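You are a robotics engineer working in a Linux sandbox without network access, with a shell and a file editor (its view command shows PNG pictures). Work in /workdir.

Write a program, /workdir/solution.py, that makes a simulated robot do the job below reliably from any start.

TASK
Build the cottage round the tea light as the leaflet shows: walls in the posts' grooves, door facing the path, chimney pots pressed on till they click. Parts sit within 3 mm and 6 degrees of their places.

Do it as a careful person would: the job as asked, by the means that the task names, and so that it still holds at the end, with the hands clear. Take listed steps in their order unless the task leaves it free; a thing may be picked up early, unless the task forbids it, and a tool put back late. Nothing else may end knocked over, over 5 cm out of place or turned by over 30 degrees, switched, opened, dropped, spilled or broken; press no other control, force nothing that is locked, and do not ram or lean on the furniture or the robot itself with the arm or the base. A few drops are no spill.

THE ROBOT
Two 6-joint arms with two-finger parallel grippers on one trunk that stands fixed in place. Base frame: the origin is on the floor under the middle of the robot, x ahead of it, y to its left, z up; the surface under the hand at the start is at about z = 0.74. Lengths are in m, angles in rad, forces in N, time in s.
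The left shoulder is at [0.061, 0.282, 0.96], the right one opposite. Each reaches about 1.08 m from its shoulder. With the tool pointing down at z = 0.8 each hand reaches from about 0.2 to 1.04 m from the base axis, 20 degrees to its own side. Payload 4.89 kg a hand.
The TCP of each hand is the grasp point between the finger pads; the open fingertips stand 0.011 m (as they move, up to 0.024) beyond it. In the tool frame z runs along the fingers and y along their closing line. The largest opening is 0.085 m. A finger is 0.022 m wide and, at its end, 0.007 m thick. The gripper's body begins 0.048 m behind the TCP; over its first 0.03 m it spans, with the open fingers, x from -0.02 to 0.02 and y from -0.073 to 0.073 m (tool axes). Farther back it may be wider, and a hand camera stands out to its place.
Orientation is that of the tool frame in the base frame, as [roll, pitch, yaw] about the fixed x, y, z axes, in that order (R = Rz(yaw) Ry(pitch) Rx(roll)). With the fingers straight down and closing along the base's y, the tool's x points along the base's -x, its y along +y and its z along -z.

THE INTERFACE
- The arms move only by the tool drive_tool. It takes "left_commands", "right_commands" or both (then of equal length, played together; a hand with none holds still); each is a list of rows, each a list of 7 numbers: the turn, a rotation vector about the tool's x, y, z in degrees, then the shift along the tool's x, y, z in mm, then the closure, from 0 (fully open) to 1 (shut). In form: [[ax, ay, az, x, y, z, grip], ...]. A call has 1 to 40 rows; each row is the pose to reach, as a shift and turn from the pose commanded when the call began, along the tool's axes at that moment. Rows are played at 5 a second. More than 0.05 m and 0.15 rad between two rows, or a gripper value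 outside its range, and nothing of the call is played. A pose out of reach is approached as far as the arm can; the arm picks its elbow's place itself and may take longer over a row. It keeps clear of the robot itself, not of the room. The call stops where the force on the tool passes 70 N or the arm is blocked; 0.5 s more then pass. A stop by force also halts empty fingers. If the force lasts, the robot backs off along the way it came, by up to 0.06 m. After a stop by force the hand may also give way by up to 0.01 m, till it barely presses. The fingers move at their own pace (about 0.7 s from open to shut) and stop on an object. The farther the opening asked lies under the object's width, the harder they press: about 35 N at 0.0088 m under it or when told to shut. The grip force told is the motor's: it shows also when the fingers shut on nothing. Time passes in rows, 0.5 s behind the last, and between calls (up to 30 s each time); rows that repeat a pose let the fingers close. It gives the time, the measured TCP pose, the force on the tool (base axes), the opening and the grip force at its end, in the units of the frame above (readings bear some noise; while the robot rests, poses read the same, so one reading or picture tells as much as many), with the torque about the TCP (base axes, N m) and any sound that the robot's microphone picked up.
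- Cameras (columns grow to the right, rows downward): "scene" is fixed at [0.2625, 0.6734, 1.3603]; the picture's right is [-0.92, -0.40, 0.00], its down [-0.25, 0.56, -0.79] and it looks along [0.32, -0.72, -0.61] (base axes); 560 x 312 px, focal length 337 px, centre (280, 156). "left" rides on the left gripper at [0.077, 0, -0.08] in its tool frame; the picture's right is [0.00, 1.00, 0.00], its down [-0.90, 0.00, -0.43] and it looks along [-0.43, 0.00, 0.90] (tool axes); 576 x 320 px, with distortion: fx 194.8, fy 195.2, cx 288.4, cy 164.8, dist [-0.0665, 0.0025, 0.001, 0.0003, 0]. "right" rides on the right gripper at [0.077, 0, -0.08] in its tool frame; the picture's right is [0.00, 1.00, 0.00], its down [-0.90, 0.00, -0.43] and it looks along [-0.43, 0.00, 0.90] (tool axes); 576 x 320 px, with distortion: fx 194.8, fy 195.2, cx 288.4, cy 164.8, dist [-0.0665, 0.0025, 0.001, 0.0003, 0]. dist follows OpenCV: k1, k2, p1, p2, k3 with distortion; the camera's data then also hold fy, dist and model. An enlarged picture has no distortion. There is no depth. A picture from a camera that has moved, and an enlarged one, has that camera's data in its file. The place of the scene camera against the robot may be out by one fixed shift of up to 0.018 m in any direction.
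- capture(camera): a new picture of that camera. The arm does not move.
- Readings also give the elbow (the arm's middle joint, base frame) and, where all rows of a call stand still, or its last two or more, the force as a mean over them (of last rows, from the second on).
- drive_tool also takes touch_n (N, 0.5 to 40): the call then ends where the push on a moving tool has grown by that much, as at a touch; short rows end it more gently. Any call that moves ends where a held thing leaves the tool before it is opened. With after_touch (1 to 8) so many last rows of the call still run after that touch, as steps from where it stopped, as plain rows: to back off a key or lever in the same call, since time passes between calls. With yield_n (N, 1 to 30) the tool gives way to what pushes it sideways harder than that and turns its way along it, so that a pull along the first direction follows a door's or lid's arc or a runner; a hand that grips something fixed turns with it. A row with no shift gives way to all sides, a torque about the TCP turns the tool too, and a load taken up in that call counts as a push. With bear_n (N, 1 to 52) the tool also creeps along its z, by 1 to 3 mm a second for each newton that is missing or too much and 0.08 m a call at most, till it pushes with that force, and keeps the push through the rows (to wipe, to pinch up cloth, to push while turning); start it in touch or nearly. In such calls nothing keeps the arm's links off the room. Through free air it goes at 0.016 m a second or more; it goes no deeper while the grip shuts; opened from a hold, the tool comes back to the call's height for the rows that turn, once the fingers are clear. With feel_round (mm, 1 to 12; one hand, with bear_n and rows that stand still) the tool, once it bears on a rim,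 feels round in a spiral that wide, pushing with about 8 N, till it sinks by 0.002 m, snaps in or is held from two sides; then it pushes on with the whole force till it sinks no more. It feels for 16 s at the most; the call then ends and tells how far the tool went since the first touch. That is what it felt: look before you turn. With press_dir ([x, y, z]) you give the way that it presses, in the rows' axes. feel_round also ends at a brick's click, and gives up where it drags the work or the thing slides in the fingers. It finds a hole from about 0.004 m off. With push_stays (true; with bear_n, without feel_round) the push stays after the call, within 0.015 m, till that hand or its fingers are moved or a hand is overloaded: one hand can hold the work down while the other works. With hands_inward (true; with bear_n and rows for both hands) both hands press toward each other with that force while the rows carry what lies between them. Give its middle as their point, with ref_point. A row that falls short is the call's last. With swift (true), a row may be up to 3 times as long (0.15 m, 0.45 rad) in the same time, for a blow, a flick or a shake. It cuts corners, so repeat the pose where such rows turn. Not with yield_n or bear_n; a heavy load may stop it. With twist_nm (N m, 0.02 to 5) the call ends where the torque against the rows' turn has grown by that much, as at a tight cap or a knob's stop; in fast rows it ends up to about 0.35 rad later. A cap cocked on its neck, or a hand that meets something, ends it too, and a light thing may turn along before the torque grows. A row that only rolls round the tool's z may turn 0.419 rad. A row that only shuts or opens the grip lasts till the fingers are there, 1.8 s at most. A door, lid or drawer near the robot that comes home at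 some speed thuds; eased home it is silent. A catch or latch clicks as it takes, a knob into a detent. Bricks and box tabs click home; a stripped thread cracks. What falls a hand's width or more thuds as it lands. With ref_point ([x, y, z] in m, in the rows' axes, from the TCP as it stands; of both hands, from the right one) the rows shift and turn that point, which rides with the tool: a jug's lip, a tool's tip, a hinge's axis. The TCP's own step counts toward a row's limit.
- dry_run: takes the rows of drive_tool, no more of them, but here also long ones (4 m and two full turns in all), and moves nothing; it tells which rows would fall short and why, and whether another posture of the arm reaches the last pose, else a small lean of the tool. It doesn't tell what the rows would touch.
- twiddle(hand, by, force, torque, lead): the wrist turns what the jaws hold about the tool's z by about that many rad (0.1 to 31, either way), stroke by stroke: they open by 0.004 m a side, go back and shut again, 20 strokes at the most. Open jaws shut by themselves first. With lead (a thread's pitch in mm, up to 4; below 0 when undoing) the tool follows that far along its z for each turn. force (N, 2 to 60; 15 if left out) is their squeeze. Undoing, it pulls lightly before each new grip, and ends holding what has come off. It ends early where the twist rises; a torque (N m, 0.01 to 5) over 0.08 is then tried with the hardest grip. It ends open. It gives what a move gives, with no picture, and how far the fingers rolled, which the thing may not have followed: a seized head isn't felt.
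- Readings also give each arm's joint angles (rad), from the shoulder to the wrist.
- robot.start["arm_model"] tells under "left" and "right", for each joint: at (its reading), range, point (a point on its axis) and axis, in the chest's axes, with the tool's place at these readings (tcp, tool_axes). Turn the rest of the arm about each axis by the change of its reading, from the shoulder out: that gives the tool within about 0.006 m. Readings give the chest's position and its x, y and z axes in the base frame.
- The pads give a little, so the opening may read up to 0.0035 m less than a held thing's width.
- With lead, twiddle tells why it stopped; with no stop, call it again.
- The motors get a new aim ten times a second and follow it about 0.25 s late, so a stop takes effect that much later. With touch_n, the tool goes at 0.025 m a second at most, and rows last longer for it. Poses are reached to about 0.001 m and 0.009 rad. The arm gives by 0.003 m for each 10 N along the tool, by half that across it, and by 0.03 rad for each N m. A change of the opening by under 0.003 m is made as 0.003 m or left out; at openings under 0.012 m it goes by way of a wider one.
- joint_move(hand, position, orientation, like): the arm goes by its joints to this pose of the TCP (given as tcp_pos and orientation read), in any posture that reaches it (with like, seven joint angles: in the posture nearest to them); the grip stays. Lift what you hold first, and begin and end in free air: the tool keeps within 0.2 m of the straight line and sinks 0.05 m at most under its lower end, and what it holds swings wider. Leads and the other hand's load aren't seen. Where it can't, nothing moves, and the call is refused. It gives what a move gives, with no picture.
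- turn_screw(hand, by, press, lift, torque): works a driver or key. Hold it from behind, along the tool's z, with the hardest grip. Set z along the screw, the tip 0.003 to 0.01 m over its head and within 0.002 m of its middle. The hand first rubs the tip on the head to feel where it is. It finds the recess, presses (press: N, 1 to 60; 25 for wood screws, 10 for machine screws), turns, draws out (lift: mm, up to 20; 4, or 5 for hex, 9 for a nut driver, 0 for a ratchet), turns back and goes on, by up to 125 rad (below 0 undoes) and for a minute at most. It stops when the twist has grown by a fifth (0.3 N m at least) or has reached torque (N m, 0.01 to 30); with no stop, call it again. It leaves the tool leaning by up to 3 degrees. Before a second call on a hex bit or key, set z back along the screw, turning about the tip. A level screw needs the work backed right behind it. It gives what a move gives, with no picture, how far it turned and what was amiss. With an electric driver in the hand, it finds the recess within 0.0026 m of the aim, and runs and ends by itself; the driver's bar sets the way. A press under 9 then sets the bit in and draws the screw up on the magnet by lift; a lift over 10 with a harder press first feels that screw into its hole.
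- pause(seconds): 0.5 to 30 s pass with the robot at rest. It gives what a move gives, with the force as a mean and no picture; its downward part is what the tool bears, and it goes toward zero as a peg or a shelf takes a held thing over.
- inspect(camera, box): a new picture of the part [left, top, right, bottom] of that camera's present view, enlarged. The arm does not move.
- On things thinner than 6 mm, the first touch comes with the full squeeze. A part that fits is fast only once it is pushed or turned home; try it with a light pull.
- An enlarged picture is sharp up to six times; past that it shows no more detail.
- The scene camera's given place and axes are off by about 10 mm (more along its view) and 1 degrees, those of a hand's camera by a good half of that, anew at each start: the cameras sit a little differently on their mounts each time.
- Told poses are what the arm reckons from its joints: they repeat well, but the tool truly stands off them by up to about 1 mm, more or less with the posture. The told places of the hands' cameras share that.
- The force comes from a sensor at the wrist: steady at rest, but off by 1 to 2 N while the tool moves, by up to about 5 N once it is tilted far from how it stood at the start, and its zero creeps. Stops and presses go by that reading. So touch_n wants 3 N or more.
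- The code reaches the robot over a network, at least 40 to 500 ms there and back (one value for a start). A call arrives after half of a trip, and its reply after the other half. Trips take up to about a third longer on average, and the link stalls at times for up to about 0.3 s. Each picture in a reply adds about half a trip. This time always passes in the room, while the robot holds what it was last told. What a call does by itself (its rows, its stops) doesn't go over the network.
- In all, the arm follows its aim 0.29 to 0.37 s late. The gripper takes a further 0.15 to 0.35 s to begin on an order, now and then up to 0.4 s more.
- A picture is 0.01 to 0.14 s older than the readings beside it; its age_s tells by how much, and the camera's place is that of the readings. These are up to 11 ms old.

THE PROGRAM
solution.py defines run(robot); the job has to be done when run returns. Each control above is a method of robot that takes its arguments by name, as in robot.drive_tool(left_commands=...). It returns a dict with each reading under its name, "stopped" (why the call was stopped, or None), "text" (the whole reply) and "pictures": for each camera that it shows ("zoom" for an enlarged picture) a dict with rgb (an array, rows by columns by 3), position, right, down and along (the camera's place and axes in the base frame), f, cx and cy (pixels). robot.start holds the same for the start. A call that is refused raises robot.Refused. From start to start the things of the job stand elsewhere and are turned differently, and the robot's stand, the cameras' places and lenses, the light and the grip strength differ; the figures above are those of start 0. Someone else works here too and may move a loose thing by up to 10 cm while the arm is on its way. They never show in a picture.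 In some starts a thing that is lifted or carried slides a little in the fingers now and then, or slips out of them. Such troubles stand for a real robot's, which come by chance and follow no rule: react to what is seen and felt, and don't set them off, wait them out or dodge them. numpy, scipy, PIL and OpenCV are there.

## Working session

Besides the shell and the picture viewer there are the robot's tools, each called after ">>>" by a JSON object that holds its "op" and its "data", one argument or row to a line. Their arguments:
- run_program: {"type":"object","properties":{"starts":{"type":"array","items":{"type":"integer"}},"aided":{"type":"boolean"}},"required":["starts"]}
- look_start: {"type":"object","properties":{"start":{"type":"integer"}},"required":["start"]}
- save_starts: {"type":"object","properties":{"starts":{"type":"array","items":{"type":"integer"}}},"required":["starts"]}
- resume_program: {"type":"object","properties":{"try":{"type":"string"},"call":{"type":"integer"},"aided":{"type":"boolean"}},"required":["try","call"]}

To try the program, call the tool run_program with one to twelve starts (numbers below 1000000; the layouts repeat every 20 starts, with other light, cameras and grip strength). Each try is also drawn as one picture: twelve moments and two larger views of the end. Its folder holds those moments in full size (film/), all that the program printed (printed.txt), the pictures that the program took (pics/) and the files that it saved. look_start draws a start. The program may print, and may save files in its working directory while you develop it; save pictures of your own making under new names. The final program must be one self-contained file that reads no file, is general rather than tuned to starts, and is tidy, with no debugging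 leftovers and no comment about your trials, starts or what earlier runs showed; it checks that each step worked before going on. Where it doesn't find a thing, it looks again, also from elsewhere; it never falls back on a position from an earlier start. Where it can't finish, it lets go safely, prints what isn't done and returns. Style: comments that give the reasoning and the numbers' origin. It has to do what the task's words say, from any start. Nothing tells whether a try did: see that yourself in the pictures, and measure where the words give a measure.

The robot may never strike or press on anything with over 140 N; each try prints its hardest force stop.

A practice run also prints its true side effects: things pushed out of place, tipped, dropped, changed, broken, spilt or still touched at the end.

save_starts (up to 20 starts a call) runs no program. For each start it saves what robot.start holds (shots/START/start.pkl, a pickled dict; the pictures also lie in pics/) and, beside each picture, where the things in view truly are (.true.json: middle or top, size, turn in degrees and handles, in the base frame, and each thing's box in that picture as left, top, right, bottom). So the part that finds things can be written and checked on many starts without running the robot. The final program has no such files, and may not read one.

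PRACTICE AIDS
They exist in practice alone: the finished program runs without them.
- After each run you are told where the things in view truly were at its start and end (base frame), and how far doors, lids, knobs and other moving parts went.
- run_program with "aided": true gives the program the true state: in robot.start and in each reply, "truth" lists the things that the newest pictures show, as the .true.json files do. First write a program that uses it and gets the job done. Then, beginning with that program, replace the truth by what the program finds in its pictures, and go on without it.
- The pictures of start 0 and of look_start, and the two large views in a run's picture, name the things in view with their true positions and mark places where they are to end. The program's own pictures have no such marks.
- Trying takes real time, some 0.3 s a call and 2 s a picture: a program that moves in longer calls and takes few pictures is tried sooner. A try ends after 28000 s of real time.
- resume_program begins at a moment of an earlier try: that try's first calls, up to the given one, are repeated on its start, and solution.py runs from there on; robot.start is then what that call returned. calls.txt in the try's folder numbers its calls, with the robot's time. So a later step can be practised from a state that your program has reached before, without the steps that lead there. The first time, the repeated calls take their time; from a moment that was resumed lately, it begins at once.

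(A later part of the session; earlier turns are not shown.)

>>> {"op": "run_program", "data": {
  "starts": [60,62,66,67,69,71,74,77,78,83]
}}

```text
start 60: the program ran to its end; ended at 586 s after 371 calls; force stops 0; side effects: none; picture: runs/019_start60/film.png
truly, at the start (base frame, m): battery tea light middle [0.729, -0.184, 0.769], turned -36.0 degrees; grooved corner post middle [0.53, -0.13, 0.796], turned -90.0 degrees; grooved corner post middle [0.588, -0.13, 0.796], turned 0.0 degrees; grooved corner post middle [0.646, -0.13, 0.796], turned -180.0 degrees; grooved corner post middle [0.704, -0.13, 0.796], turned -90.0 degrees; plain wall middle [0.665, 0.168, 0.788], turned -90.0 degrees; window wall middle [0.51, 0.168, 0.788], turned -90.0 degrees; window wall middle [0.73, 0.168, 0.788], turned -90.0 degrees; door wall middle [0.585, 0.168, 0.788], turned -90.0 degrees; cottage roof middle [0.511, 0.309, 0.787], turned 50.0 degrees; fir tree middle [0.466, -0.346, 0.786], turned 101.0 degrees; chimney pot middle [0.531, -0.209, 0.762], turned 57.0 degrees; chimney pot middle [0.658, -0.096, 0.762], turned 163.0 degrees; cottage base middle [0.62, 0.01, 0.761], turned -90.0 degrees; cottage project board middle [0.62, 0.01, 0.751], turned -90.0 degrees; cottage leaflet middle [0.871, 0.01, 0.873], turned -90.0 degrees
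truly, at the end (base frame, m): battery tea light middle [0.645, 0.01, 0.784], turned -7.0 degrees; grooved corner post middle [0.607, -0.036, 0.799], turned 0.0 degrees; grooved corner post middle [0.607, 0.056, 0.799], turned -89.0 degrees; grooved corner post middle [0.683, -0.036, 0.799], turned 90.0 degrees; grooved corner post middle [0.683, 0.056, 0.799], turned -180.0 degrees; plain wall middle [0.683, 0.01, 0.803], turned -90.0 degrees; window wall middle [0.646, -0.036, 0.803], turned 0.0 degrees; window wall middle [0.645, 0.057, 0.803], turned 0.0 degrees; door wall middle [0.608, 0.009, 0.803], turned -90.0 degrees; cottage roof middle [0.645, 0.01, 0.871], turned 90.0 degrees; fir tree middle [0.551, -0.036, 0.791], turned 116.0 degrees; chimney pot middle [0.689, 0.009, 0.909], turned 60.0 degrees; chimney pot middle [0.601, 0.01, 0.909], turned -140.0 degrees; cottage base middle [0.619, 0.01, 0.761], turned -90.0 degrees; cottage project board middle [0.62, 0.01, 0.751], turned -90.0 degrees; red plug middle [0.496, -0.519, 0.747], turned -1.0 degrees
the chimney pot has moved; trying again
The cottage is built.
calls 371 t 586 cpu 52

start 62: the program ran to its end; ended at 621 s after 346 calls; force stops 0; side effects: none; picture: runs/019_start62/film.png
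truly, at the start (base frame, m): battery tea light middle [0.485, -0.434, 0.764], turned 20.0 degrees; grooved corner post middle [0.53, -0.18, 0.796], turned -90.0 degrees; grooved corner post middle [0.588, -0.18, 0.796], turned 0.0 degrees; grooved corner post middle [0.646, -0.18, 0.796], turned -180.0 degrees; grooved corner post middle [0.704, -0.18, 0.796], turned -90.0 degrees; plain wall middle [0.665, 0.118, 0.788], turned -90.0 degrees; window wall middle [0.51, 0.118, 0.788], turned -90.0 degrees; window wall middle [0.73, 0.118, 0.788], turned -90.0 degrees; door wall middle [0.585, 0.118, 0.788], turned -90.0 degrees; cottage roof middle [0.579, 0.27, 0.787], turned -81.0 degrees; fir tree middle [0.624, -0.402, 0.786], turned 89.0 degrees; chimney pot middle [0.693, -0.233, 0.762], turned -152.0 degrees; chimney pot middle [0.597, -0.228, 0.762], turned 81.0 degrees; blue plug middle [0.556, -0.579, 0.747], turned -1.0 degrees; red plug middle [0.496, -0.569, 0.747], turned -1.0 degrees; cottage base middle [0.62, -0.04, 0.761], turned -90.0 degrees
truly, at the end (base frame, m): battery tea light middle [0.645, -0.041, 0.784], turned 86.0 degrees; grooved corner post middle [0.607, -0.086, 0.799], turned 0.0 degrees; grooved corner post middle [0.607, 0.006, 0.799], turned -90.0 degrees; grooved corner post middle [0.683, -0.086, 0.799], turned 90.0 degrees; grooved corner post middle [0.683, 0.006, 0.799], turned -180.0 degrees; plain wall middle [0.683, -0.039, 0.803], turned -90.0 degrees; window wall middle [0.645, -0.086, 0.803], turned 1.0 degrees; window wall middle [0.645, 0.006, 0.803], turned 0.0 degrees; door wall middle [0.607, -0.04, 0.803], turned -90.0 degrees; cottage roof middle [0.645, -0.041, 0.871], turned -90.0 degrees; fir tree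 middle [0.551, -0.087, 0.791], turned 103.0 degrees; chimney pot middle [0.601, -0.04, 0.909], turned -146.0 degrees; chimney pot middle [0.689, -0.041, 0.909], turned 82.0 degrees; cottage base middle [0.619, -0.04, 0.761], turned -90.0 degrees; cottage project board middle [0.62, -0.04, 0.751], turned -90.0 degrees; folded blue t-shirt middle [0.58, 0.5, 0.771], turned -89.0 degrees
The cottage is built.
calls 346 t 620 cpu 42

start 66: the program ran to its end; ended at 663 s after 344 calls; force stops 0; side effects: none; picture: runs/019_start66/film.png
truly, at the start (base frame, m): battery tea light middle [0.721, -0.333, 0.765], turned -40.0 degrees; grooved corner post middle [0.68, -0.08, 0.796], turned -90.0 degrees; grooved corner post middle [0.738, -0.08, 0.796], turned 0.0 degrees; grooved corner post middle [0.796, -0.08, 0.796], turned -180.0 degrees; grooved corner post middle [0.854, -0.08, 0.796], turned -90.0 degrees; plain wall middle [0.815, 0.218, 0.788], turned -90.0 degrees; window wall middle [0.66, 0.218, 0.788], turned -90.0 degrees; window wall middle [0.88, 0.218, 0.788], turned -90.0 degrees; door wall middle [0.735, 0.218, 0.788], turned -90.0 degrees; cottage roof middle [0.687, 0.404, 0.787], turned -169.0 degrees; fir tree middle [0.805, -0.343, 0.775], turned -146.0 degrees; chimney pot middle [0.853, -0.165, 0.762], turned 59.0 degrees; chimney pot middle [0.582, -0.158, 0.749], turned 95.0 degrees; red plug middle [0.646, -0.469, 0.747], turned -1.0 degrees; blue plug middle [0.706, -0.479, 0.747], turned -1.0 degrees; cottage base middle [0.77, 0.06, 0.761], turned -90.0 degrees
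truly, at the end (base frame, m): battery tea light middle [0.796, 0.061, 0.784], turned 15.0 degrees; grooved corner post middle [0.758, 0.014, 0.799], turned 0.0 degrees; grooved corner post middle [0.758, 0.106, 0.799], turned -90.0 degrees; grooved corner post middle [0.834, 0.015, 0.799], turned 90.0 degrees; grooved corner post middle [0.834, 0.106, 0.799], turned -180.0 degrees; plain wall middle [0.834, 0.06, 0.803], turned -90.0 degrees; window wall middle [0.796, 0.014, 0.803], turned 1.0 degrees; window wall middle [0.796, 0.106, 0.803], turned 0.0 degrees; door wall middle [0.758, 0.06, 0.803], turned -90.0 degrees; cottage roof middle [0.796, 0.061, 0.872], turned -90.0 degrees; fir tree middle [0.701, 0.015, 0.791], turned -113.0 degrees; chimney pot middle [0.752, 0.061, 0.909], turned 58.0 degrees; chimney pot middle [0.84, 0.061, 0.909], turned -73.0 degrees; cottage base middle [0.77, 0.06, 0.761], turned -90.0 degrees; cottage project board middle [0.77, 0.06, 0.751], turned -90.0 degrees; red plug middle [0.646, -0.469, 0.747], turned -1.0 degrees
The cottage is built.
calls 344 t 661 cpu 43

start 67: the program ran to its end; ended at 611 s after 346 calls; force stops 0; side effects: none; picture: runs/019_start67/film.png
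truly, at the start (base frame, m): battery tea light middle [0.739, -0.236, 0.769], turned -76.0 degrees; grooved corner post middle [0.73, -0.18, 0.796], turned -90.0 degrees; grooved corner post middle [0.788, -0.18, 0.796], turned 0.0 degrees; grooved corner post middle [0.846, -0.18, 0.796], turned -180.0 degrees; grooved corner post middle [0.904, -0.18, 0.796], turned -90.0 degrees; plain wall middle [0.865, 0.118, 0.788], turned -90.0 degrees; window wall middle [0.71, 0.118, 0.788], turned -90.0 degrees; window wall middle [0.93, 0.118, 0.788], turned -90.0 degrees; door wall middle [0.785, 0.118, 0.788], turned -90.0 degrees; cottage roof middle [0.778, 0.289, 0.787], turned 140.0 degrees; fir tree middle [0.742, -0.31, 0.786], turned -50.0 degrees; chimney pot middle [0.65, -0.275, 0.751], turned -8.0 degrees; chimney pot middle [0.67, -0.314, 0.762], turned 140.0 degrees; red plug middle [0.696, -0.568, 0.747], turned -1.0 degrees; blue plug middle [0.756, -0.578, 0.747], turned -1.0 degrees; cottage base middle [0.82, -0.04, 0.761], turned -90.0 degrees
truly, at the end (base frame, m): battery tea light middle [0.846, -0.04, 0.784], turned -92.0 degrees; grooved corner post middle [0.807, -0.086, 0.799], turned 0.0 degrees; grooved corner post middle [0.807, 0.006, 0.799], turned -89.0 degrees; grooved corner post middle [0.884, -0.086, 0.799], turned 90.0 degrees; grooved corner post middle [0.884, 0.006, 0.799], turned -180.0 degrees; plain wall middle [0.883, -0.041, 0.803], turned -90.0 degrees; window wall middle [0.846, -0.086, 0.803], turned 0.0 degrees; window wall middle [0.846, 0.006, 0.803], turned 0.0 degrees; door wall middle [0.808, -0.041, 0.803], turned -90.0 degrees; cottage roof middle [0.846, -0.041, 0.871], turned 90.0 degrees; fir tree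 middle [0.751, -0.086, 0.791], turned -41.0 degrees; chimney pot middle [0.89, -0.04, 0.909], turned 8.0 degrees; chimney pot middle [0.802, -0.041, 0.909], turned 128.0 degrees; cottage base middle [0.819, -0.04, 0.761], turned -90.0 degrees; cottage project board middle [0.82, -0.04, 0.751], turned -90.0 degrees; folded blue t-shirt middle [0.78, 0.501, 0.771], turned -89.0 degrees
The cottage is built.
calls 346 t 610 cpu 40

start 69: the program ran to its end; ended at 564 s after 355 calls; force stops 0; side effects: none; picture: runs/019_start69/film.png
truly, at the start (base frame, m): battery tea light middle [0.824, -0.391, 0.769], turned -70.0 degrees; grooved corner post middle [0.63, -0.23, 0.796], turned -90.0 degrees; grooved corner post middle [0.688, -0.23, 0.796], turned 0.0 degrees; grooved corner post middle [0.746, -0.23, 0.796], turned -180.0 degrees; grooved corner post middle [0.804, -0.23, 0.796], turned -90.0 degrees; plain wall middle [0.765, 0.068, 0.788], turned -90.0 degrees; window wall middle [0.61, 0.068, 0.788], turned -90.0 degrees; window wall middle [0.83, 0.068, 0.788], turned -90.0 degrees; door wall middle [0.685, 0.068, 0.788], turned -90.0 degrees; cottage roof middle [0.651, 0.238, 0.787], turned 36.0 degrees; fir tree middle [0.575, -0.184, 0.786], turned 138.0 degrees; chimney pot middle [0.54, -0.244, 0.749], turned -91.0 degrees; chimney pot middle [0.685, -0.424, 0.762], turned -145.0 degrees; folded blue t-shirt middle [0.68, 0.451, 0.771], turned -89.0 degrees; red plug middle [0.596, -0.619, 0.747], turned -1.0 degrees; folded blue t-shirt middle [0.69, 0.455, 0.75], turned -91.0 degrees
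truly, at the end (base frame, m): battery tea light middle [0.746, -0.09, 0.784], turned -71.0 degrees; grooved corner post middle [0.707, -0.136, 0.799], turned 0.0 degrees; grooved corner post middle [0.708, -0.043, 0.799], turned -90.0 degrees; grooved corner post middle [0.784, -0.136, 0.799], turned 90.0 degrees; grooved corner post middle [0.784, -0.043, 0.799], turned -180.0 degrees; plain wall middle [0.784, -0.09, 0.803], turned -90.0 degrees; window wall middle [0.746, -0.136, 0.803], turned 0.0 degrees; window wall middle [0.746, -0.044, 0.803], turned 0.0 degrees; door wall middle [0.707, -0.09, 0.803], turned -90.0 degrees; cottage roof middle [0.745, -0.089, 0.871], turned 90.0 degrees; fir tree middle [0.651, -0.135, 0.791], turned 141.0 degrees; chimney pot middle [0.789, -0.089, 0.909], turned 178.0 degrees; chimney pot middle [0.701, -0.089, 0.909], turned -145.0 degrees; cottage base middle [0.72, -0.09, 0.761], turned -90.0 degrees; cottage project board middle [0.72, -0.09, 0.751], turned -90.0 degrees; red plug middle [0.596, -0.619, 0.747], turned -1.0 degrees
The cottage is built.
calls 355 t 563 cpu 53

start 71: the program ran to its end; ended at 586 s after 358 calls; force stops 0; side effects: none; picture: runs/019_start71/film.png
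truly, at the start (base frame, m): battery tea light middle [0.844, -0.355, 0.769], turned -98.0 degrees; grooved corner post middle [0.68, -0.23, 0.796], turned -90.0 degrees; grooved corner post middle [0.738, -0.23, 0.796], turned 0.0 degrees; grooved corner post middle [0.796, -0.23, 0.796], turned -180.0 degrees; grooved corner post middle [0.854, -0.23, 0.796], turned -90.0 degrees; plain wall middle [0.815, 0.068, 0.788], turned -90.0 degrees; window wall middle [0.66, 0.068, 0.788], turned -90.0 degrees; window wall middle [0.88, 0.068, 0.788], turned -90.0 degrees; door wall middle [0.735, 0.068, 0.788], turned -90.0 degrees; cottage roof middle [0.759, 0.243, 0.787], turned -144.0 degrees; fir tree middle [0.54, -0.179, 0.751], turned 171.0 degrees; chimney pot middle [0.757, -0.336, 0.762], turned 45.0 degrees; chimney pot middle [0.593, -0.434, 0.749], turned -106.0 degrees; red plug middle [0.646, -0.619, 0.747], turned -1.0 degrees; blue plug middle [0.706, -0.629, 0.747], turned -1.0 degrees; black plug middle [0.676, -0.694, 0.747], turned -1.0 degrees
truly, at the end (base frame, m): battery tea light middle [0.795, -0.09, 0.784], turned -99.0 degrees; grooved corner post middle [0.757, -0.136, 0.799], turned 0.0 degrees; grooved corner post middle [0.758, -0.044, 0.799], turned -90.0 degrees; grooved corner post middle [0.833, -0.136, 0.799], turned 90.0 degrees; grooved corner post middle [0.834, -0.044, 0.799], turned 180.0 degrees; plain wall middle [0.834, -0.09, 0.803], turned -91.0 degrees; window wall middle [0.796, -0.136, 0.803], turned 0.0 degrees; window wall middle [0.797, -0.044, 0.803], turned 0.0 degrees; door wall middle [0.758, -0.09, 0.803], turned -90.0 degrees; cottage roof middle [0.796, -0.089, 0.871], turned -90.0 degrees; fir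 tree middle [0.701, -0.135, 0.791], turned 150.0 degrees; chimney pot middle [0.752, -0.089, 0.909], turned 46.0 degrees; chimney pot middle [0.84, -0.09, 0.909], turned -180.0 degrees; cottage base middle [0.769, -0.09, 0.761], turned -90.0 degrees; cottage project board middle [0.77, -0.09, 0.751], turned -90.0 degrees; red plug middle [0.646, -0.619, 0.747], turned -1.0 degrees
The cottage is built.
calls 358 t 586 cpu 53

start 74: the program ran to its end; ended at 585 s after 336 calls; force stops 0; side effects: none; picture: runs/019_start74/film.png
truly, at the start (base frame, m): battery tea light middle [0.546, -0.483, 0.765], turned 169.0 degrees; grooved corner post middle [0.58, -0.23, 0.796], turned -90.0 degrees; grooved corner post middle [0.638, -0.23, 0.796], turned 0.0 degrees; grooved corner post middle [0.696, -0.23, 0.796], turned -180.0 degrees; grooved corner post middle [0.754, -0.23, 0.796], turned -90.0 degrees; plain wall middle [0.715, 0.068, 0.788], turned -90.0 degrees; window wall middle [0.56, 0.068, 0.788], turned -90.0 degrees; window wall middle [0.78, 0.068, 0.788], turned -90.0 degrees; door wall middle [0.635, 0.068, 0.788], turned -90.0 degrees; cottage roof middle [0.593, 0.238, 0.787], turned 8.0 degrees; fir tree middle [0.649, -0.332, 0.786], turned -104.0 degrees; chimney pot middle [0.47, -0.377, 0.751], turned -131.0 degrees; chimney pot middle [0.602, -0.5, 0.751], turned 72.0 degrees; red plug middle [0.546, -0.619, 0.747], turned -1.0 degrees; blue plug middle [0.606, -0.629, 0.747], turned -1.0 degrees; cottage base middle [0.67, -0.09, 0.761], turned -90.0 degrees
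truly, at the end (base frame, m): battery tea light middle [0.696, -0.09, 0.784], turned -130.0 degrees; grooved corner post middle [0.658, -0.136, 0.799], turned 1.0 degrees; grooved corner post middle [0.658, -0.043, 0.799], turned -90.0 degrees; grooved corner post middle [0.734, -0.135, 0.799], turned 90.0 degrees; grooved corner post middle [0.734, -0.044, 0.799], turned 180.0 degrees; plain wall middle [0.734, -0.089, 0.803], turned -90.0 degrees; window wall middle [0.696, -0.135, 0.803], turned 1.0 degrees; window wall middle [0.696, -0.043, 0.803], turned -1.0 degrees; door wall middle [0.658, -0.09, 0.803], turned -90.0 degrees; cottage roof middle [0.696, -0.089, 0.871], turned 90.0 degrees; fir tree middle [0.602, -0.136, 0.791], turned -105.0 degrees; chimney pot middle [0.74, -0.09, 0.909], turned -128.0 degrees; chimney pot middle [0.652, -0.089, 0.909], turned 88.0 degrees; cottage base middle [0.67, -0.09, 0.761], turned -90.0 degrees; cottage project board middle [0.67, -0.09, 0.751], turned -90.0 degrees; folded blue t-shirt middle [0.63, 0.451, 0.771], turned -89.0 degrees
The cottage is built.
calls 336 t 584 cpu 41

start 77: the program ran to its end; ended at 760 s after 405 calls; force stops 0; side effects: none; picture: runs/019_start77/film.png
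truly, at the start (base frame, m): battery tea light middle [0.606, -0.333, 0.765], turned -121.0 degrees; grooved corner post middle [0.53, -0.08, 0.796], turned -90.0 degrees; grooved corner post middle [0.588, -0.08, 0.796], turned 0.0 degrees; grooved corner post middle [0.646, -0.08, 0.796], turned -180.0 degrees; grooved corner post middle [0.704, -0.08, 0.796], turned -90.0 degrees; plain wall middle [0.665, 0.218, 0.788], turned -90.0 degrees; window wall middle [0.51, 0.218, 0.788], turned -90.0 degrees; window wall middle [0.73, 0.218, 0.788], turned -90.0 degrees; door wall middle [0.585, 0.218, 0.788], turned -90.0 degrees; cottage roof middle [0.505, 0.361, 0.787], turned -29.0 degrees; fir tree middle [0.48, -0.386, 0.751], turned -8.0 degrees; chimney pot middle [0.608, -0.198, 0.762], turned -43.0 degrees; chimney pot middle [0.557, -0.34, 0.751], turned -120.0 degrees; cottage base middle [0.62, 0.06, 0.761], turned -90.0 degrees; cottage project board middle [0.62, 0.06, 0.751], turned -90.0 degrees; red plug middle [0.496, -0.469, 0.747], turned -1.0 degrees
truly, at the end (base frame, m): battery tea light middle [0.646, 0.06, 0.784], turned -132.0 degrees; grooved corner post middle [0.607, 0.014, 0.799], turned 0.0 degrees; grooved corner post middle [0.608, 0.106, 0.799], turned -90.0 degrees; grooved corner post middle [0.684, 0.014, 0.799], turned 90.0 degrees; grooved corner post middle [0.684, 0.106, 0.799], turned 180.0 degrees; plain wall middle [0.683, 0.06, 0.803], turned -90.0 degrees; window wall middle [0.646, 0.014, 0.803], turned 0.0 degrees; window wall middle [0.646, 0.106, 0.803], turned 0.0 degrees; door wall middle [0.607, 0.06, 0.803], turned -90.0 degrees; cottage roof middle [0.646, 0.06, 0.871], turned -90.0 degrees; fir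 tree middle [0.552, 0.014, 0.791], turned 105.0 degrees; chimney pot middle [0.602, 0.06, 0.909], turned -51.0 degrees; chimney pot middle [0.69, 0.06, 0.909], turned -139.0 degrees; cottage base middle [0.62, 0.06, 0.761], turned -90.0 degrees; cottage project board middle [0.62, 0.06, 0.751], turned -90.0 degrees; red plug middle [0.496, -0.469, 0.747], turned -1.0 degrees
the post slipped out of the fingers; trying again
the fingers met something on their way down to the post; trying again
The cottage is built.
calls 405 t 760 cpu 103

start 78: the program ran to its end; ended at 696 s after 368 calls; force stops 0; side effects: none; picture: runs/019_start78/film.png
truly, at the start (base frame, m): battery tea light middle [0.639, -0.293, 0.769], turned -156.0 degrees; grooved corner post middle [0.58, -0.08, 0.796], turned -90.0 degrees; grooved corner post middle [0.638, -0.08, 0.796], turned 0.0 degrees; grooved corner post middle [0.696, -0.08, 0.796], turned -180.0 degrees; grooved corner post middle [0.754, -0.08, 0.796], turned -90.0 degrees; plain wall middle [0.715, 0.218, 0.788], turned -90.0 degrees; window wall middle [0.56, 0.218, 0.788], turned -90.0 degrees; window wall middle [0.78, 0.218, 0.788], turned -90.0 degrees; door wall middle [0.635, 0.218, 0.788], turned -90.0 degrees; cottage roof middle [0.72, 0.389, 0.787], turned -45.0 degrees; fir tree middle [0.641, -0.19, 0.786], turned -91.0 degrees; chimney pot middle [0.789, 0.075, 0.762], turned -21.0 degrees; chimney pot middle [0.47, -0.048, 0.751], turned -9.0 degrees; cottage base middle [0.67, 0.06, 0.761], turned -90.0 degrees; folded blue t-shirt middle [0.63, 0.6, 0.771], turned -89.0 degrees; cottage project board middle [0.67, 0.06, 0.751], turned -90.0 degrees
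truly, at the end (base frame, m): battery tea light middle [0.695, 0.06, 0.784], turned -156.0 degrees; grooved corner post middle [0.657, 0.014, 0.799], turned 0.0 degrees; grooved corner post middle [0.657, 0.106, 0.799], turned -91.0 degrees; grooved corner post middle [0.733, 0.014, 0.799], turned 90.0 degrees; grooved corner post middle [0.733, 0.106, 0.799], turned -180.0 degrees; plain wall middle [0.733, 0.06, 0.803], turned -90.0 degrees; window wall middle [0.695, 0.014, 0.803], turned 1.0 degrees; window wall middle [0.696, 0.106, 0.803], turned 0.0 degrees; door wall middle [0.657, 0.06, 0.803], turned -90.0 degrees; cottage roof middle [0.695, 0.06, 0.871], turned -90.0 degrees; fir tree middle [0.601, 0.014, 0.791], turned -87.0 degrees; chimney pot middle [0.651, 0.06, 0.909], turned -18.0 degrees; chimney pot middle [0.739, 0.06, 0.909], turned 8.0 degrees; cottage base middle [0.669, 0.06, 0.761], turned -90.0 degrees; cottage project board middle [0.67, 0.06, 0.751], turned -90.0 degrees; red plug middle [0.546, -0.469, 0.747], turned -1.0 degrees
The cottage is built.
calls 368 t 695 cpu 57

start 83: the program ran to its end; ended at 533 s after 342 calls; force stops 0; side effects: none; picture: runs/019_start83/film.png
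truly, at the start (base frame, m): battery tea light middle [0.521, -0.199, 0.769], turned 17.0 degrees; grooved corner post middle [0.53, -0.13, 0.796], turned -90.0 degrees; grooved corner post middle [0.588, -0.13, 0.796], turned 0.0 degrees; grooved corner post middle [0.646, -0.13, 0.796], turned -180.0 degrees; grooved corner post middle [0.704, -0.13, 0.796], turned -90.0 degrees; plain wall middle [0.665, 0.168, 0.788], turned -90.0 degrees; window wall middle [0.51, 0.168, 0.788], turned -90.0 degrees; window wall middle [0.73, 0.168, 0.788], turned -90.0 degrees; door wall middle [0.585, 0.168, 0.788], turned -90.0 degrees; cottage roof middle [0.484, 0.302, 0.787], turned 21.0 degrees; fir tree middle [0.496, -0.358, 0.786], turned -60.0 degrees; chimney pot middle [0.663, -0.232, 0.762], turned -171.0 degrees; chimney pot middle [0.437, -0.253, 0.751], turned -174.0 degrees; blue plug middle [0.556, -0.529, 0.747], turned -1.0 degrees; cottage base middle [0.62, 0.01, 0.761], turned -90.0 degrees; folded blue t-shirt middle [0.58, 0.55, 0.771], turned -89.0 degrees
truly, at the end (base frame, m): battery tea light middle [0.645, 0.01, 0.784], turned 16.0 degrees; grooved corner post middle [0.607, -0.036, 0.799], turned 0.0 degrees; grooved corner post middle [0.607, 0.055, 0.799], turned -90.0 degrees; grooved corner post middle [0.683, -0.036, 0.799], turned 89.0 degrees; grooved corner post middle [0.683, 0.056, 0.799], turned 180.0 degrees; plain wall middle [0.683, 0.01, 0.803], turned -90.0 degrees; window wall middle [0.645, -0.036, 0.803], turned 0.0 degrees; window wall middle [0.645, 0.056, 0.803], turned 1.0 degrees; door wall middle [0.606, 0.01, 0.803], turned -90.0 degrees; cottage roof middle [0.646, 0.009, 0.871], turned 90.0 degrees; fir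 tree middle [0.551, -0.036, 0.791], turned -46.0 degrees; chimney pot middle [0.602, 0.009, 0.909], turned -173.0 degrees; chimney pot middle [0.69, 0.009, 0.909], turned -174.0 degrees; cottage base middle [0.619, 0.01, 0.761], turned -90.0 degrees; cottage project board middle [0.62, 0.01, 0.751], turned -90.0 degrees; red plug middle [0.496, -0.519, 0.747], turned -1.0 degrees
The cottage is built.
calls 342 t 533 cpu 41
```

```bash
cd /workdir; cp -r src src_bak19; ls; wc -l src/*.py; cat drops.cfg; cat build.sh
```

```text
__pycache__
build.sh
cal0.py
cal_s0_right.npy
calls.py
cases
cs.py
dev.py
drops.cfg
drops_high.cfg
ed.py
ev.py
ex.py
lib0.py
meas.py
mont.py
mount_s0_right.pkl
mv.py
nn.sh
off.py
pics
prog.py
rec.sh
rp.py
runs
shots
slips.py
solution.py
src
src_bak16
src_bak19
start0
sv.py
t1.py
t10.py
t11.py
t12.py
t13.py
t14.py
t2.py
t3.py
t4.py
t5.py
t6.py
t7.py
t8.py
t9.py
tools.py
tr.py
v1.py
v2.py
v3.py
v4.py
v5.py
v6.py
v7.py
   228 src/a_geometry.py
   126 src/b_kit.py
   348 src/c_vision.py
   212 src/d_arm.py
   308 src/e_parts.py
   189 src/f_room.py
   203 src/g_search.py
   254 src/h_grasp.py
   473 src/i_job.py
  2341 total
DROPS={}
#!/bin/bash
# build.sh dev|final
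cd /workdir
if [ "$1" = final ]; then cat src/*.py | grep -vE '^\s*note\(' > solution.py; else cat src/*.py dev.py > solution.py; fi
python3 -m py_compile solution.py && wc -l solution.py
```

```bash
cd /workdir; cat src/i_*.py
```

```text
# ---------------------------------------------------------------- handling one part

def refit(views, shape, guess, spreads, others, axes, give=0.0):
    """Fits with the narrow spread, and with the wider ones too unless that fit is a very good one."""
    fits = []
    for spread in spreads:
        fits.append(fit_pose(views, shape, guess, spread, others, axes, give))
        if fits[-1].support > 0.72:
            break
    return max(fits, key=lambda result: result.support)


def pick(room, part, grasp):
    """Takes the part, after a last look from just above it."""
    arm, kind, t = grasp.arm, part.kind, grasp.tool
    height = approach_height(kind, grasp.start, t, grasp.opening)
    part.tried.append(grasp)
    arm.set_gap(grasp.opening)
    room.travel(arm, pose(at=way_up(t) * height) @ t)

    view = arm.look(carry(grasp.start, kind.shape.corners))
    spin = 0.2 if kind.round and tilt(grasp.start) < 5 else 1
    seen = refit([view], kind.shape, grasp.start, [(d, d, 0.2 * d, 0.2 * d, 0.2 * d, spin * d) for d in (1.5, 3.5)],
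                 room.things(part), level_axes(grasp.start, kind.shape))
    note("last look", kind.name, seen.x, seen.support)
    if seen.support < SURE - 0.03:
        raise Gone(f"the {kind.name} has moved")
    part.pose, t = seen.pose, seen.pose @ inverse(grasp.grip)
    arm.correct(pose(at=way_up(t) * height) @ t)
    if grasp.opening - grasp.width < 8 * MM:
        arm.settle(pose(at=way_up(t) * height) @ t, np.array([0, 0, finger_tip(grasp.opening)]))
    if arm.slide(t[:3, 3] - arm.tool[:3, 3], 5 * MM, touch_n=5):
        short = arm.tool[2, 3] - t[2, 3]
        note("touched", short, arm.force)
        arm.slide(way_up(t) * (height if short > 3 * MM else 1 * MM), 10 * MM)
        if short > 3 * MM:
            raise Gone(f"the fingers met something on their way down to the {kind.name}")

    arm.set_gap(max(0.0, grasp.width - 11 * MM))  # the full squeeze comes at 9 mm under the width
    note("gripped", arm.gap, grasp.width, (inverse(t) @ arm.tool)[:3, 3], arm.force)
    if not max(grasp.width - 4 * MM, 2 * MM) < arm.gap < grasp.width + 2 * MM:
        arm.set_gap(grasp.opening)
        arm.slide(way_up(t) * height, 10 * MM)
        raise Gone(f"the fingers did not close on the {kind.name} as they should")
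    arm.held, part.seat = (part, inverse(arm.tool) @ seen.pose), grasp.seat
    part.lose()
    arm.slide(grasp.lift, 5 * MM)


def sight(room, arm, points, landmarks, others):
    """Pictures of the points from the working hand and from the idle one, both set on the landmarks."""
    views = [arm.look(points), arm.twin.look(points, 20 * MM)]
    for view in views:
        support = anchor(view, landmarks, others)
        note("anchor", view.mend[:3, 3], support)
    return views


def measure_grip(room, grasp, landmarks):
    """Finds how the part lies in the hand, as against the landmarks round its place; False if it can't."""
    arm = grasp.arm
    part, grip = arm.held
    shape = part.kind.shape
    points = np.vstack([carry(arm.tool @ grip, shape.corners), grasp.seat[:3, 3] + UP * part.kind.entry])
    views = sight(room, arm, points, landmarks, room.things() + [(shape, arm.tool @ grip)])
    tool = views[0].tool
    # The pads fix the part across the closing line; along them it can slide and swing.
    seen = refit(views, shape, tool @ grip, [(d, 1.2, d, 0.7, 1.5 * d, 0.7) for d in (1.5, 4, 8)], room.things(),
                 tool @ shift(z=finger_tip(grasp.width) - 8 * MM), give=0.25)
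    note("in hand", seen.x[:3], np.degrees(seen.x[3:6]), seen.support, seen.error[:3])
    if seen.support > SURE - 0.07:
        arm.held = (part, inverse(arm.tool) @ seen.pose)
    return seen.support > SURE - 0.07


# Where a part is tried, one after the other: along and across its seat (mm). Sockets and grooves
# have about 0.6 mm of play to each side.
TAPS = [(0, 0), (0, 0), (0, 0.8), (0, -0.8), (0.9, 0), (-0.9, 0), (0, 0), (0, 1.6), (0, -1.6)]


def push_home(room, grasp, landmarks):
    """Lines the held part up over its seat and slides it in, by feel."""
    arm, seat = grasp.arm, grasp.seat
    kind = arm.held[0].kind
    foot = np.array([0, 0, kind.shape.corners[:, 2].min()])
    clear = kind.entry + HOVER

    def height():
        return (arm.tool @ arm.held[1])[2, 3] - seat[2, 3]

    def sink(to, step, touch_n):
        stopped = height() - to > 0.5 * MM and arm.slide(-UP * (height() - to), step, touch_n=touch_n)
        note("sink", to, height(), arm.force, arm.reply[arm.side + "_wrist_torque"], stopped)
        return not stopped

    room.travel(arm, lifted(seat, clear) @ inverse(arm.held[1]))
    for along, across in TAPS:
        if not measure_grip(room, grasp, landmarks):
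            # Another stretch of background often helps.
            arm.slide(UP * 12 * MM, 6 * MM)
            if not measure_grip(room, grasp, landmarks):
                raise Trouble(f"the {kind.name} can't be made out in the hand")
        grip = arm.held[1]
        target = seat @ shift(along * MM, across * MM, kind.entry + 3 * MM) @ inverse(grip)
        if angle_between(target[:3, 2], arm.tool[:3, 2]) > 4:
            # It has swung in the fingers: right it up here, and measure again.
            room.go(arm, lifted(target, HOVER))
            continue
        arm.settle(target, carry(grip, foot))
        note("lined up", carry(inverse(seat) @ arm.tool @ grip, foot), np.degrees(vector_of(inverse(seat) @ arm.tool @ grip)))
        # A gentle first touch, a quicker slide, and a gentle end on the seat.
        if sink(kind.entry - 4 * MM, 1 * MM, 3 if kind in WALLS else 5):
            if sink(max(4 * MM, grasp.short), 5 * MM, 8) and not grasp.short:
                sink(-3 * MM, 1 * MM, 5)
        # A pot stops 2 mm short, where its catch begins.
        if height() < grasp.short + (4.5 if kind is CHIMNEY_POT else 2.5) * MM:
            return
        arm.slide(UP * (clear - height()), 5 * MM)
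    raise Trouble(f"the {kind.name} does not go into its place")


def let_go(arm):
    part, grip = arm.held
    part.pose, arm.held = arm.tool @ grip, None
    arm.set_gap(min(arm.gap + LET_GO, WIDEST))
    arm.slide(way_up(arm.tool) * RETREAT, 10 * MM)


def set_down(room, arm, rest):
    """Lowers the held part at rest till it touches, and lets go. It has to be found anew."""
    part, grip = arm.held
    room.travel(arm, lifted(rest, 1.5 * HOVER) @ inverse(grip))
    arm.slide(-UP * 2.5 * HOVER, 3 * MM, touch_n=3.5)
    let_go(arm)
    room.rest(arm)
    part.lose()


def put_away(room, arm):
    """Frees a hand: sets the part down on a free spot, or failing that straight below."""
    part, grip = arm.held
    kind, t = part.kind, arm.tool @ grip
    middle = carry(t, kind.shape.middle)
    for spot in sorted(free_spots(room, kind, room.things())[:6], key=lambda spot: np.linalg.norm(spot - middle)):
        for lie in (t, on_ground(kind, t)):
            rest = resting(kind, lie, spot)
            if (room.leeway(arm, rest @ inverse(grip), arm.gap, room.things(), SNUG) >= SNUG
                    and room.route(arm, lifted(rest, 1.5 * HOVER) @ inverse(grip), MARGIN, room.things())):
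                return set_down(room, arm, rest)
    arm.slide(-UP * (middle[2] - TABLE_Z * MM), 5 * MM, touch_n=3.5)
    let_go(arm)
    part.lose()


def recover(room):
    """Empties the hands and draws both arms back, as far as that can be done."""
    for arm in room.arms:
        for step in ([put_away] if arm.held else []) + [Room.rest]:
            try:
                step(room, arm)
            except Trouble as trouble:
                print(f"{trouble}, while drawing back")


def press(arm):
    """Pushes straight down till a click is heard, then eases off. The catch takes some 20 N."""
    clicks, start, z = arm.clicks, arm.aim, arm.tool[2, 3]
    # The arm gives about 2 N for each millimetre; if the hand sinks 5 mm, it is sliding off.
    while arm.clicks == clicks and arm.force[2] < 36 and arm.tool[2, 3] > z - 5 * MM:
        if arm.slide(-UP * 4 * MM, 1 * MM):
            break
        note("press", arm.tool[:3, 3] - start[:3, 3], arm.force, arm.reply.get("heard"))
    arm.slide(UP * (arm.tool[2, 3] - arm.aim[2, 3]), 2 * MM)


def press_on(room, arm, part):
    """Presses a pot that stands on its stud home with the shut fingertips; True if it clicks."""
    top, clicks = carry(part.pose, (0, 0, POT_HIGH * MM)), arm.clicks
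    arm.set_gap(0.0)
    down = arm.within_reach(pose(DOWN[:3, :3], top + UP * 0.05), top)
    # Flat fingertips keep the pot straight; leaning ones have to meet it with their very edge.
    edge = np.sign(np.round(-down[2, 0], 2)) * 11 * MM
    over = pose(down[:3, :3], top + UP * 10 * MM) @ shift(-edge, 0, -finger_tip(0.0))
    room.travel(arm, over)
    arm.correct(over)
    arm.slide(-UP * 14 * MM, 2 * MM, touch_n=5)
    note("on pot", arm.tool[:3, 3] - over[:3, 3], arm.force)
    press(arm)
    arm.slide(UP * 25 * MM, 10 * MM)
    arm.set_gap(WIDEST / 2)
    return arm.clicks > clicks


def confirm(room, arm, part, seat, landmarks):
    """Looks whether the part sits as it should, now that the fingers are off it."""
    shape = part.kind.shape
    part.pose = seat
    views = sight(room, arm, carry(seat, shape.corners), landmarks, room.things())
    seen = refit(views, shape, seat, [(d, d, 1.5 * d, d, d, 0 if part.kind.round else 2) for d in (0.4, 1, 2)],
                 room.things(part), seat, give=0.3)
    note("sits", part.kind.name, seen.x[:3], np.degrees(seen.x[3:6]), seen.support)
    # The task allows 3 mm and 6 degrees; the rest is left for the error of this look.
    if (seen.support < SURE - 0.1 or np.linalg.norm(seen.x[:3]) > 2.6 * MM
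            or np.linalg.norm(seen.x[3:6]) > np.radians(4.5)):
        raise Gone(f"the {part.kind.name} does not seem to sit in its place")
    part.pose = seat @ pose(rot_of([0, 0, seen.x[5]]), (*seen.x[:2], 0))


def in_place(kind, t, seat):
    """Whether a part at t has been let go, or has fallen, into its seat. A pot may be yet to press."""
    off = carry(inverse(seat) @ t, kind.shape.middle) - kind.shape.middle
    if kind in WALLS:
        off[0] /= 3  # the grooves hide its ends, and leave it next to no play that way
    turns = [np.linalg.norm(vector_of(inverse(t) @ seat @ turn("z", spin))) for spin in kind.spins]
    return (np.linalg.norm(off) < (4.5 if kind is CHIMNEY_POT else 2.6) * MM
            and (tilt(t) if kind.round else np.degrees(min(turns))) < 4.5)


def stage(room, part, seats, later):
    """Moves a part to a free spot from where it can be taken to its seat; False if there's no way."""
    grasp = choose_staging(room, part, seats, later)
    if grasp:
        note("stage", part.kind.name, grasp.arm.side, grasp.cost, grasp.opening, grasp.seat)
        pick(room, part, grasp)
        set_down(room, grasp.arm, grasp.seat)
        part.tried.remove(grasp)
    return bool(grasp)


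def move_aside(room, part, seat, later):
    """Stages a part whose turn has not come yet, and finds it again; False if there's no way."""
    try:
        if not stage(room, part, [seat], later):
            return False
    except Trouble as trouble:
        print(trouble)
        recover(room)
        part.lose()
    search(room, [part])
    return True


def shove(room, part):
    """Pushes a part that no grasp suits out into the open; False if the fingers can't get behind it."""
    choice = choose_shove(room, part)
    if choice:
        arm, t, push = choice
        note("shove", part.kind.name, arm.side, t, push)
        part.shoves.append(push)
        room.rest(arm)
        arm.set_gap(0.0)
        room.travel(arm, lifted(t, RETREAT))
        arm.correct(lifted(t, RETREAT))
        if not arm.slide(-UP * RETREAT, 5 * MM, touch_n=4):
            arm.slide(push, 3 * MM, touch_n=5)
            part.pose = pose(at=(arm.tool - t)[:3, 3]) @ part.pose
            arm.slide(-unit(push) * 4 * MM, 4 * MM)
        arm.slide(UP * RETREAT, 10 * MM)
        room.rest(arm)
        part.lose()
    return bool(choice)


def regrip(room, part, seat, landmarks):
    """For a part that no one grasp takes to its seat: sets it down between; False if that fails too."""
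    things = room.things(part)
    if part.kind is CORNER_POST:
        # The socket is square, so the post can wait in it with its grooves turned the wrong way.
        sockets = [seat @ turn("z", a) for a in SQUARE]
        grasp = choose_grasp(room, part.kind, part.pose, sockets, things, part.tried)
        if grasp:
            carry_out(room, part, grasp, landmarks)
            return True
    return stage(room, part, [seat], things)


def make_room(room, part):
    """For a part that the hands can't get at: moves a neighbour away, or else pushes the part."""
    beside = [other for other in room.parts if other.kind.round and not other.seated and other is not part
              and other.pose is not None and np.linalg.norm(other.middle - part.middle) < 0.13]
    beside.sort(key=lambda other: np.linalg.norm(other.middle - part.middle))
    if not (any(move_aside(room, other, other.pose, room.things(other)) for other in beside[:2])
            or shove(room, part)):
        raise Gone(f"the {part.kind.name} lies where the hands can't take it")


def carry_out(room, part, grasp, landmarks):
    note("grasp", part.kind.name, grasp.arm.side, grasp.cost, grasp.opening, grasp.short, np.degrees(vector_of(grasp.start @ inverse(grasp.grip) @ DOWN)), np.degrees(vector_of(grasp.seat @ inverse(grasp.grip) @ DOWN)))
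    pick(room, part, grasp)
    push_home(room, grasp, landmarks)
    if part.kind is CHIMNEY_POT:
        press(grasp.arm)  # the pads keep it straight, but a weak grip may let it slide
    let_go(grasp.arm)
    if part.kind is CHIMNEY_POT:
        part.pose = grasp.seat
    else:
        confirm(room, grasp.arm, part, grasp.seat, landmarks)


def put(room, part, locate, can_wait=False):
    """Gets a part into its seat, finding it anew whenever it has moved or fallen.

    locate(part) gives the seat and the landmarks round it. With can_wait, a part that is not found
    or that the hands can't get at is left for later.
    """
    kind, clicks = part.kind, room.clicks
    for _ in range(10):
        if part.pose is None and not search(room, [part]):
            if can_wait:
                return
            raise Stuck(f"the {kind.name} is nowhere to be seen")
        try:
            seat, landmarks = locate(part)
            if not in_place(kind, part.pose, seat):
                grasp = choose_grasp(room, kind, part.pose, [seat], room.things(part), part.tried)
                if not grasp:
                    if not regrip(room, part, seat, landmarks):
                        if can_wait:
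                            return
                        make_room(room, part)
                    continue
                carry_out(room, part, grasp, landmarks)
            if kind is CHIMNEY_POT:
                arm = part.tried[-1].arm if part.tried else room.right
                if room.clicks == clicks and not press_on(room, arm, part):
                    raise Gone("the chimney pot has not clicked")
                confirm(room, arm, part, seat, landmarks)
            part.seated = True
            return
        except Trouble as trouble:
            print(f"{trouble}; trying again")
            recover(room)
            if isinstance(trouble, Gone):
                part.lose()
    raise Stuck(f"the {kind.name} could not be put in its place")


def put_all(room, parts, locate):
    """Puts the parts of one step in turn. One that has fallen among the others waits till they are gone."""
    for can_wait in (True, False):
        for part in parts:
            if not part.seated:
                put(room, part, locate, can_wait)


# ---------------------------------------------------------------- the job

def post_at(room, seat):
    """The post that has been put in that socket, or None."""
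    return next((part for part in room.parts if part.kind is CORNER_POST and part.seated
                 and np.linalg.norm(part.pose[:2, 3] - seat[:2, 3]) < 10 * MM), None)


def post_seat(room):
    """The first free socket. The far ones come first, so that no hand reaches over a near post."""
    return next(seat for seat in POST_SEATS if not post_at(room, seat)), [(BASE, HERE)]


def wall_seat(room, pair):
    """A wall's seat and landmarks. The posts have more play than the grooves, so they are measured."""
    posts, shown, views = [post_at(room, seat) for seat in POST_SEATS], np.zeros(4), []
    for post, seat in zip(posts, POST_SEATS):
        post.pose = seat
    tops = np.array([carry(seat, (0, 0, POST_HIGH * MM)) for seat in POST_SEATS])
    for lean in (5, 15, 15):
        views.append(room.observe(room.left, tops, lean, 0.18, views, posts, 22 * MM))
        anchor(views[-1], [(POST, post.pose) for post in posts], room.things())
        fits = [refit(views[-1:], POST, seat, [(d, d, 0, 0, 0, 2) for d in (0.6, 1.2)], room.things(post), None)
                for post, seat in zip(posts, POST_SEATS)]
        for post, seen in zip(posts, fits):
            note("post", seen.pose, seen.support)
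            post.pose = seen.pose if seen.support > SURE else post.pose
        shown = np.maximum(shown, [seen.support for seen in fits])
        if all(fits[i].support > SURE for i in pair) and shown.min() > 0.5:
            break
    if shown.min() < 0.5:
        for post in itertools.compress(posts, shown < 0.5):
            post.seated = False
            post.lose()
        put_all(room, posts, lambda _: post_seat(room))
        raise Gone("a post was not seen standing in its socket")
    return between(*[posts[i].pose for i in pair]), [(POST, posts[i].pose) for i in pair]


def between(a, b):
    """The seat of a wall: midway between the grooves that posts at a and b turn to each other."""
    ends = [min(carry(p, [(6.5 * MM, 0, 0), (0, 6.5 * MM, 0)]),
                key=lambda groove: np.linalg.norm(groove - q[:3, 3])) for p, q in ((a, b), (b, a))]
    along = ends[1] - ends[0]
    return pose(at=np.mean(ends, 0)) @ turn("z", np.degrees(np.arctan2(along[1], along[0])))


# The leaflet's order: tea light; posts with their grooves inwards; plain wall at the back, window
# walls at the sides, door wall facing the path; roof; chimney pots; fir tree.
POST_SEATS = [shift(x * MM, y * MM) @ turn("z", yaw) for (x, y), yaw in zip(SOCKETS, (180, 90, -90, 0))]
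WALL_POSTS = ((0, 1), (1, 3), (0, 2), (2, 3))
ROOF_SEAT = pose(at=HOUSE)
TREE_SEAT = shift(*np.array(TREE_SOCKET) * MM)


def stud_seat(roof, far):
    """The seat of the far or the near chimney pot, with the roof at that pose."""
    return roof @ shift(STUD_X * MM * np.sign(roof[0, 0]) * (1 if far else -1), 0, RIDGE_TOP * MM)


def clear_site(room, parts, seats):
    """Moves aside those of the last parts that the finished cottage would shut in."""
    cottage = [(ROOF, ROOF_SEAT)] + [(POST, t) for t in POST_SEATS]
    cottage += [(PLAIN, between(POST_SEATS[a], POST_SEATS[b])) for a, b in WALL_POSTS]
    for part, seat in zip(parts, seats):
        if part.pose is not None and np.linalg.norm(part.pose[:2, 3] - HOUSE[:2]) < 0.16:
            later = FIXED + cottage + [(p.kind.shape, p.pose) for p in parts if p is not part and p.pose is not None]
            grasp = choose_grasp(room, part.kind, part.pose, [seat], later)
            if not grasp or grasp.cost > 5 + 7 * (tilt(part.pose) > 45):
                move_aside(room, part, seat, later)


def roof_seat(room):
    return ROOF_SEAT, [(BASE, HERE)] + [(POST, post_at(room, seat).pose) for seat in POST_SEATS]


def mind_roof(room, roof, pots):
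    """Looks whether the roof still sits right, and else puts it back. Clicked pots ride along."""
    recover(room)
    try:
        confirm(room, room.right, roof, *roof_seat(room))
    except Gone as trouble:
        print(trouble)
        riders = [pot for pot in pots if pot.seated]
        for part in [roof] + riders:
            part.lose()
        roof.seated = False
        put(room, roof, lambda _: roof_seat(room))
        for pot in riders:
            pot.pose = stud_seat(roof.pose, pot.last[0] > HOUSE[0])


def build(room):
    find_base(room)
    light, roof, tree = Part(TEA_LIGHT), Part(COTTAGE_ROOF), Part(FIR_TREE)
    pots = [Part(CHIMNEY_POT), Part(CHIMNEY_POT)]
    posts = [part for part in reversed(room.parts) if part.kind is CORNER_POST]
    walls = [part for part in room.parts if part.kind in WALLS]
    room.parts += [roof, light, *pots, tree]
    search(room, [part for part in room.parts if part.pose is None])
    clear_site(room, [*pots, tree], [stud_seat(ROOF_SEAT, True), stud_seat(ROOF_SEAT, False), TREE_SEAT])

    def pot_seat(pot):
        if pot.tried:  # a try has failed, maybe close to the roof
            mind_roof(room, roof, pots)
        return stud_seat(roof.pose, pot is pots[0]), [(ROOF, roof.pose)]

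    put(room, light, lambda _: (shift(HOUSE_X * MM), [(BASE, HERE)]))
    put_all(room, posts, lambda _: post_seat(room))
    put_all(room, walls, lambda wall: wall_seat(room, WALL_POSTS[walls.index(wall)]))
    put(room, roof, lambda _: roof_seat(room))
    for pot in pots:
        put(room, pot, pot_seat)
    put(room, tree, lambda _: (TREE_SEAT, [(BASE, HERE)]))
    mind_roof(room, roof, pots)


def run(robot):
    room = Room(robot)
    try:
        build(room)
        print("The cottage is built.")
    except (Stuck, Trouble, robot.Refused) as trouble:
        left = ", ".join(part.kind.name for part in room.parts if not part.seated) or "all parts"
        print(f"Not finished: {trouble}. Not in place: {left}.")
    recover(room)
```

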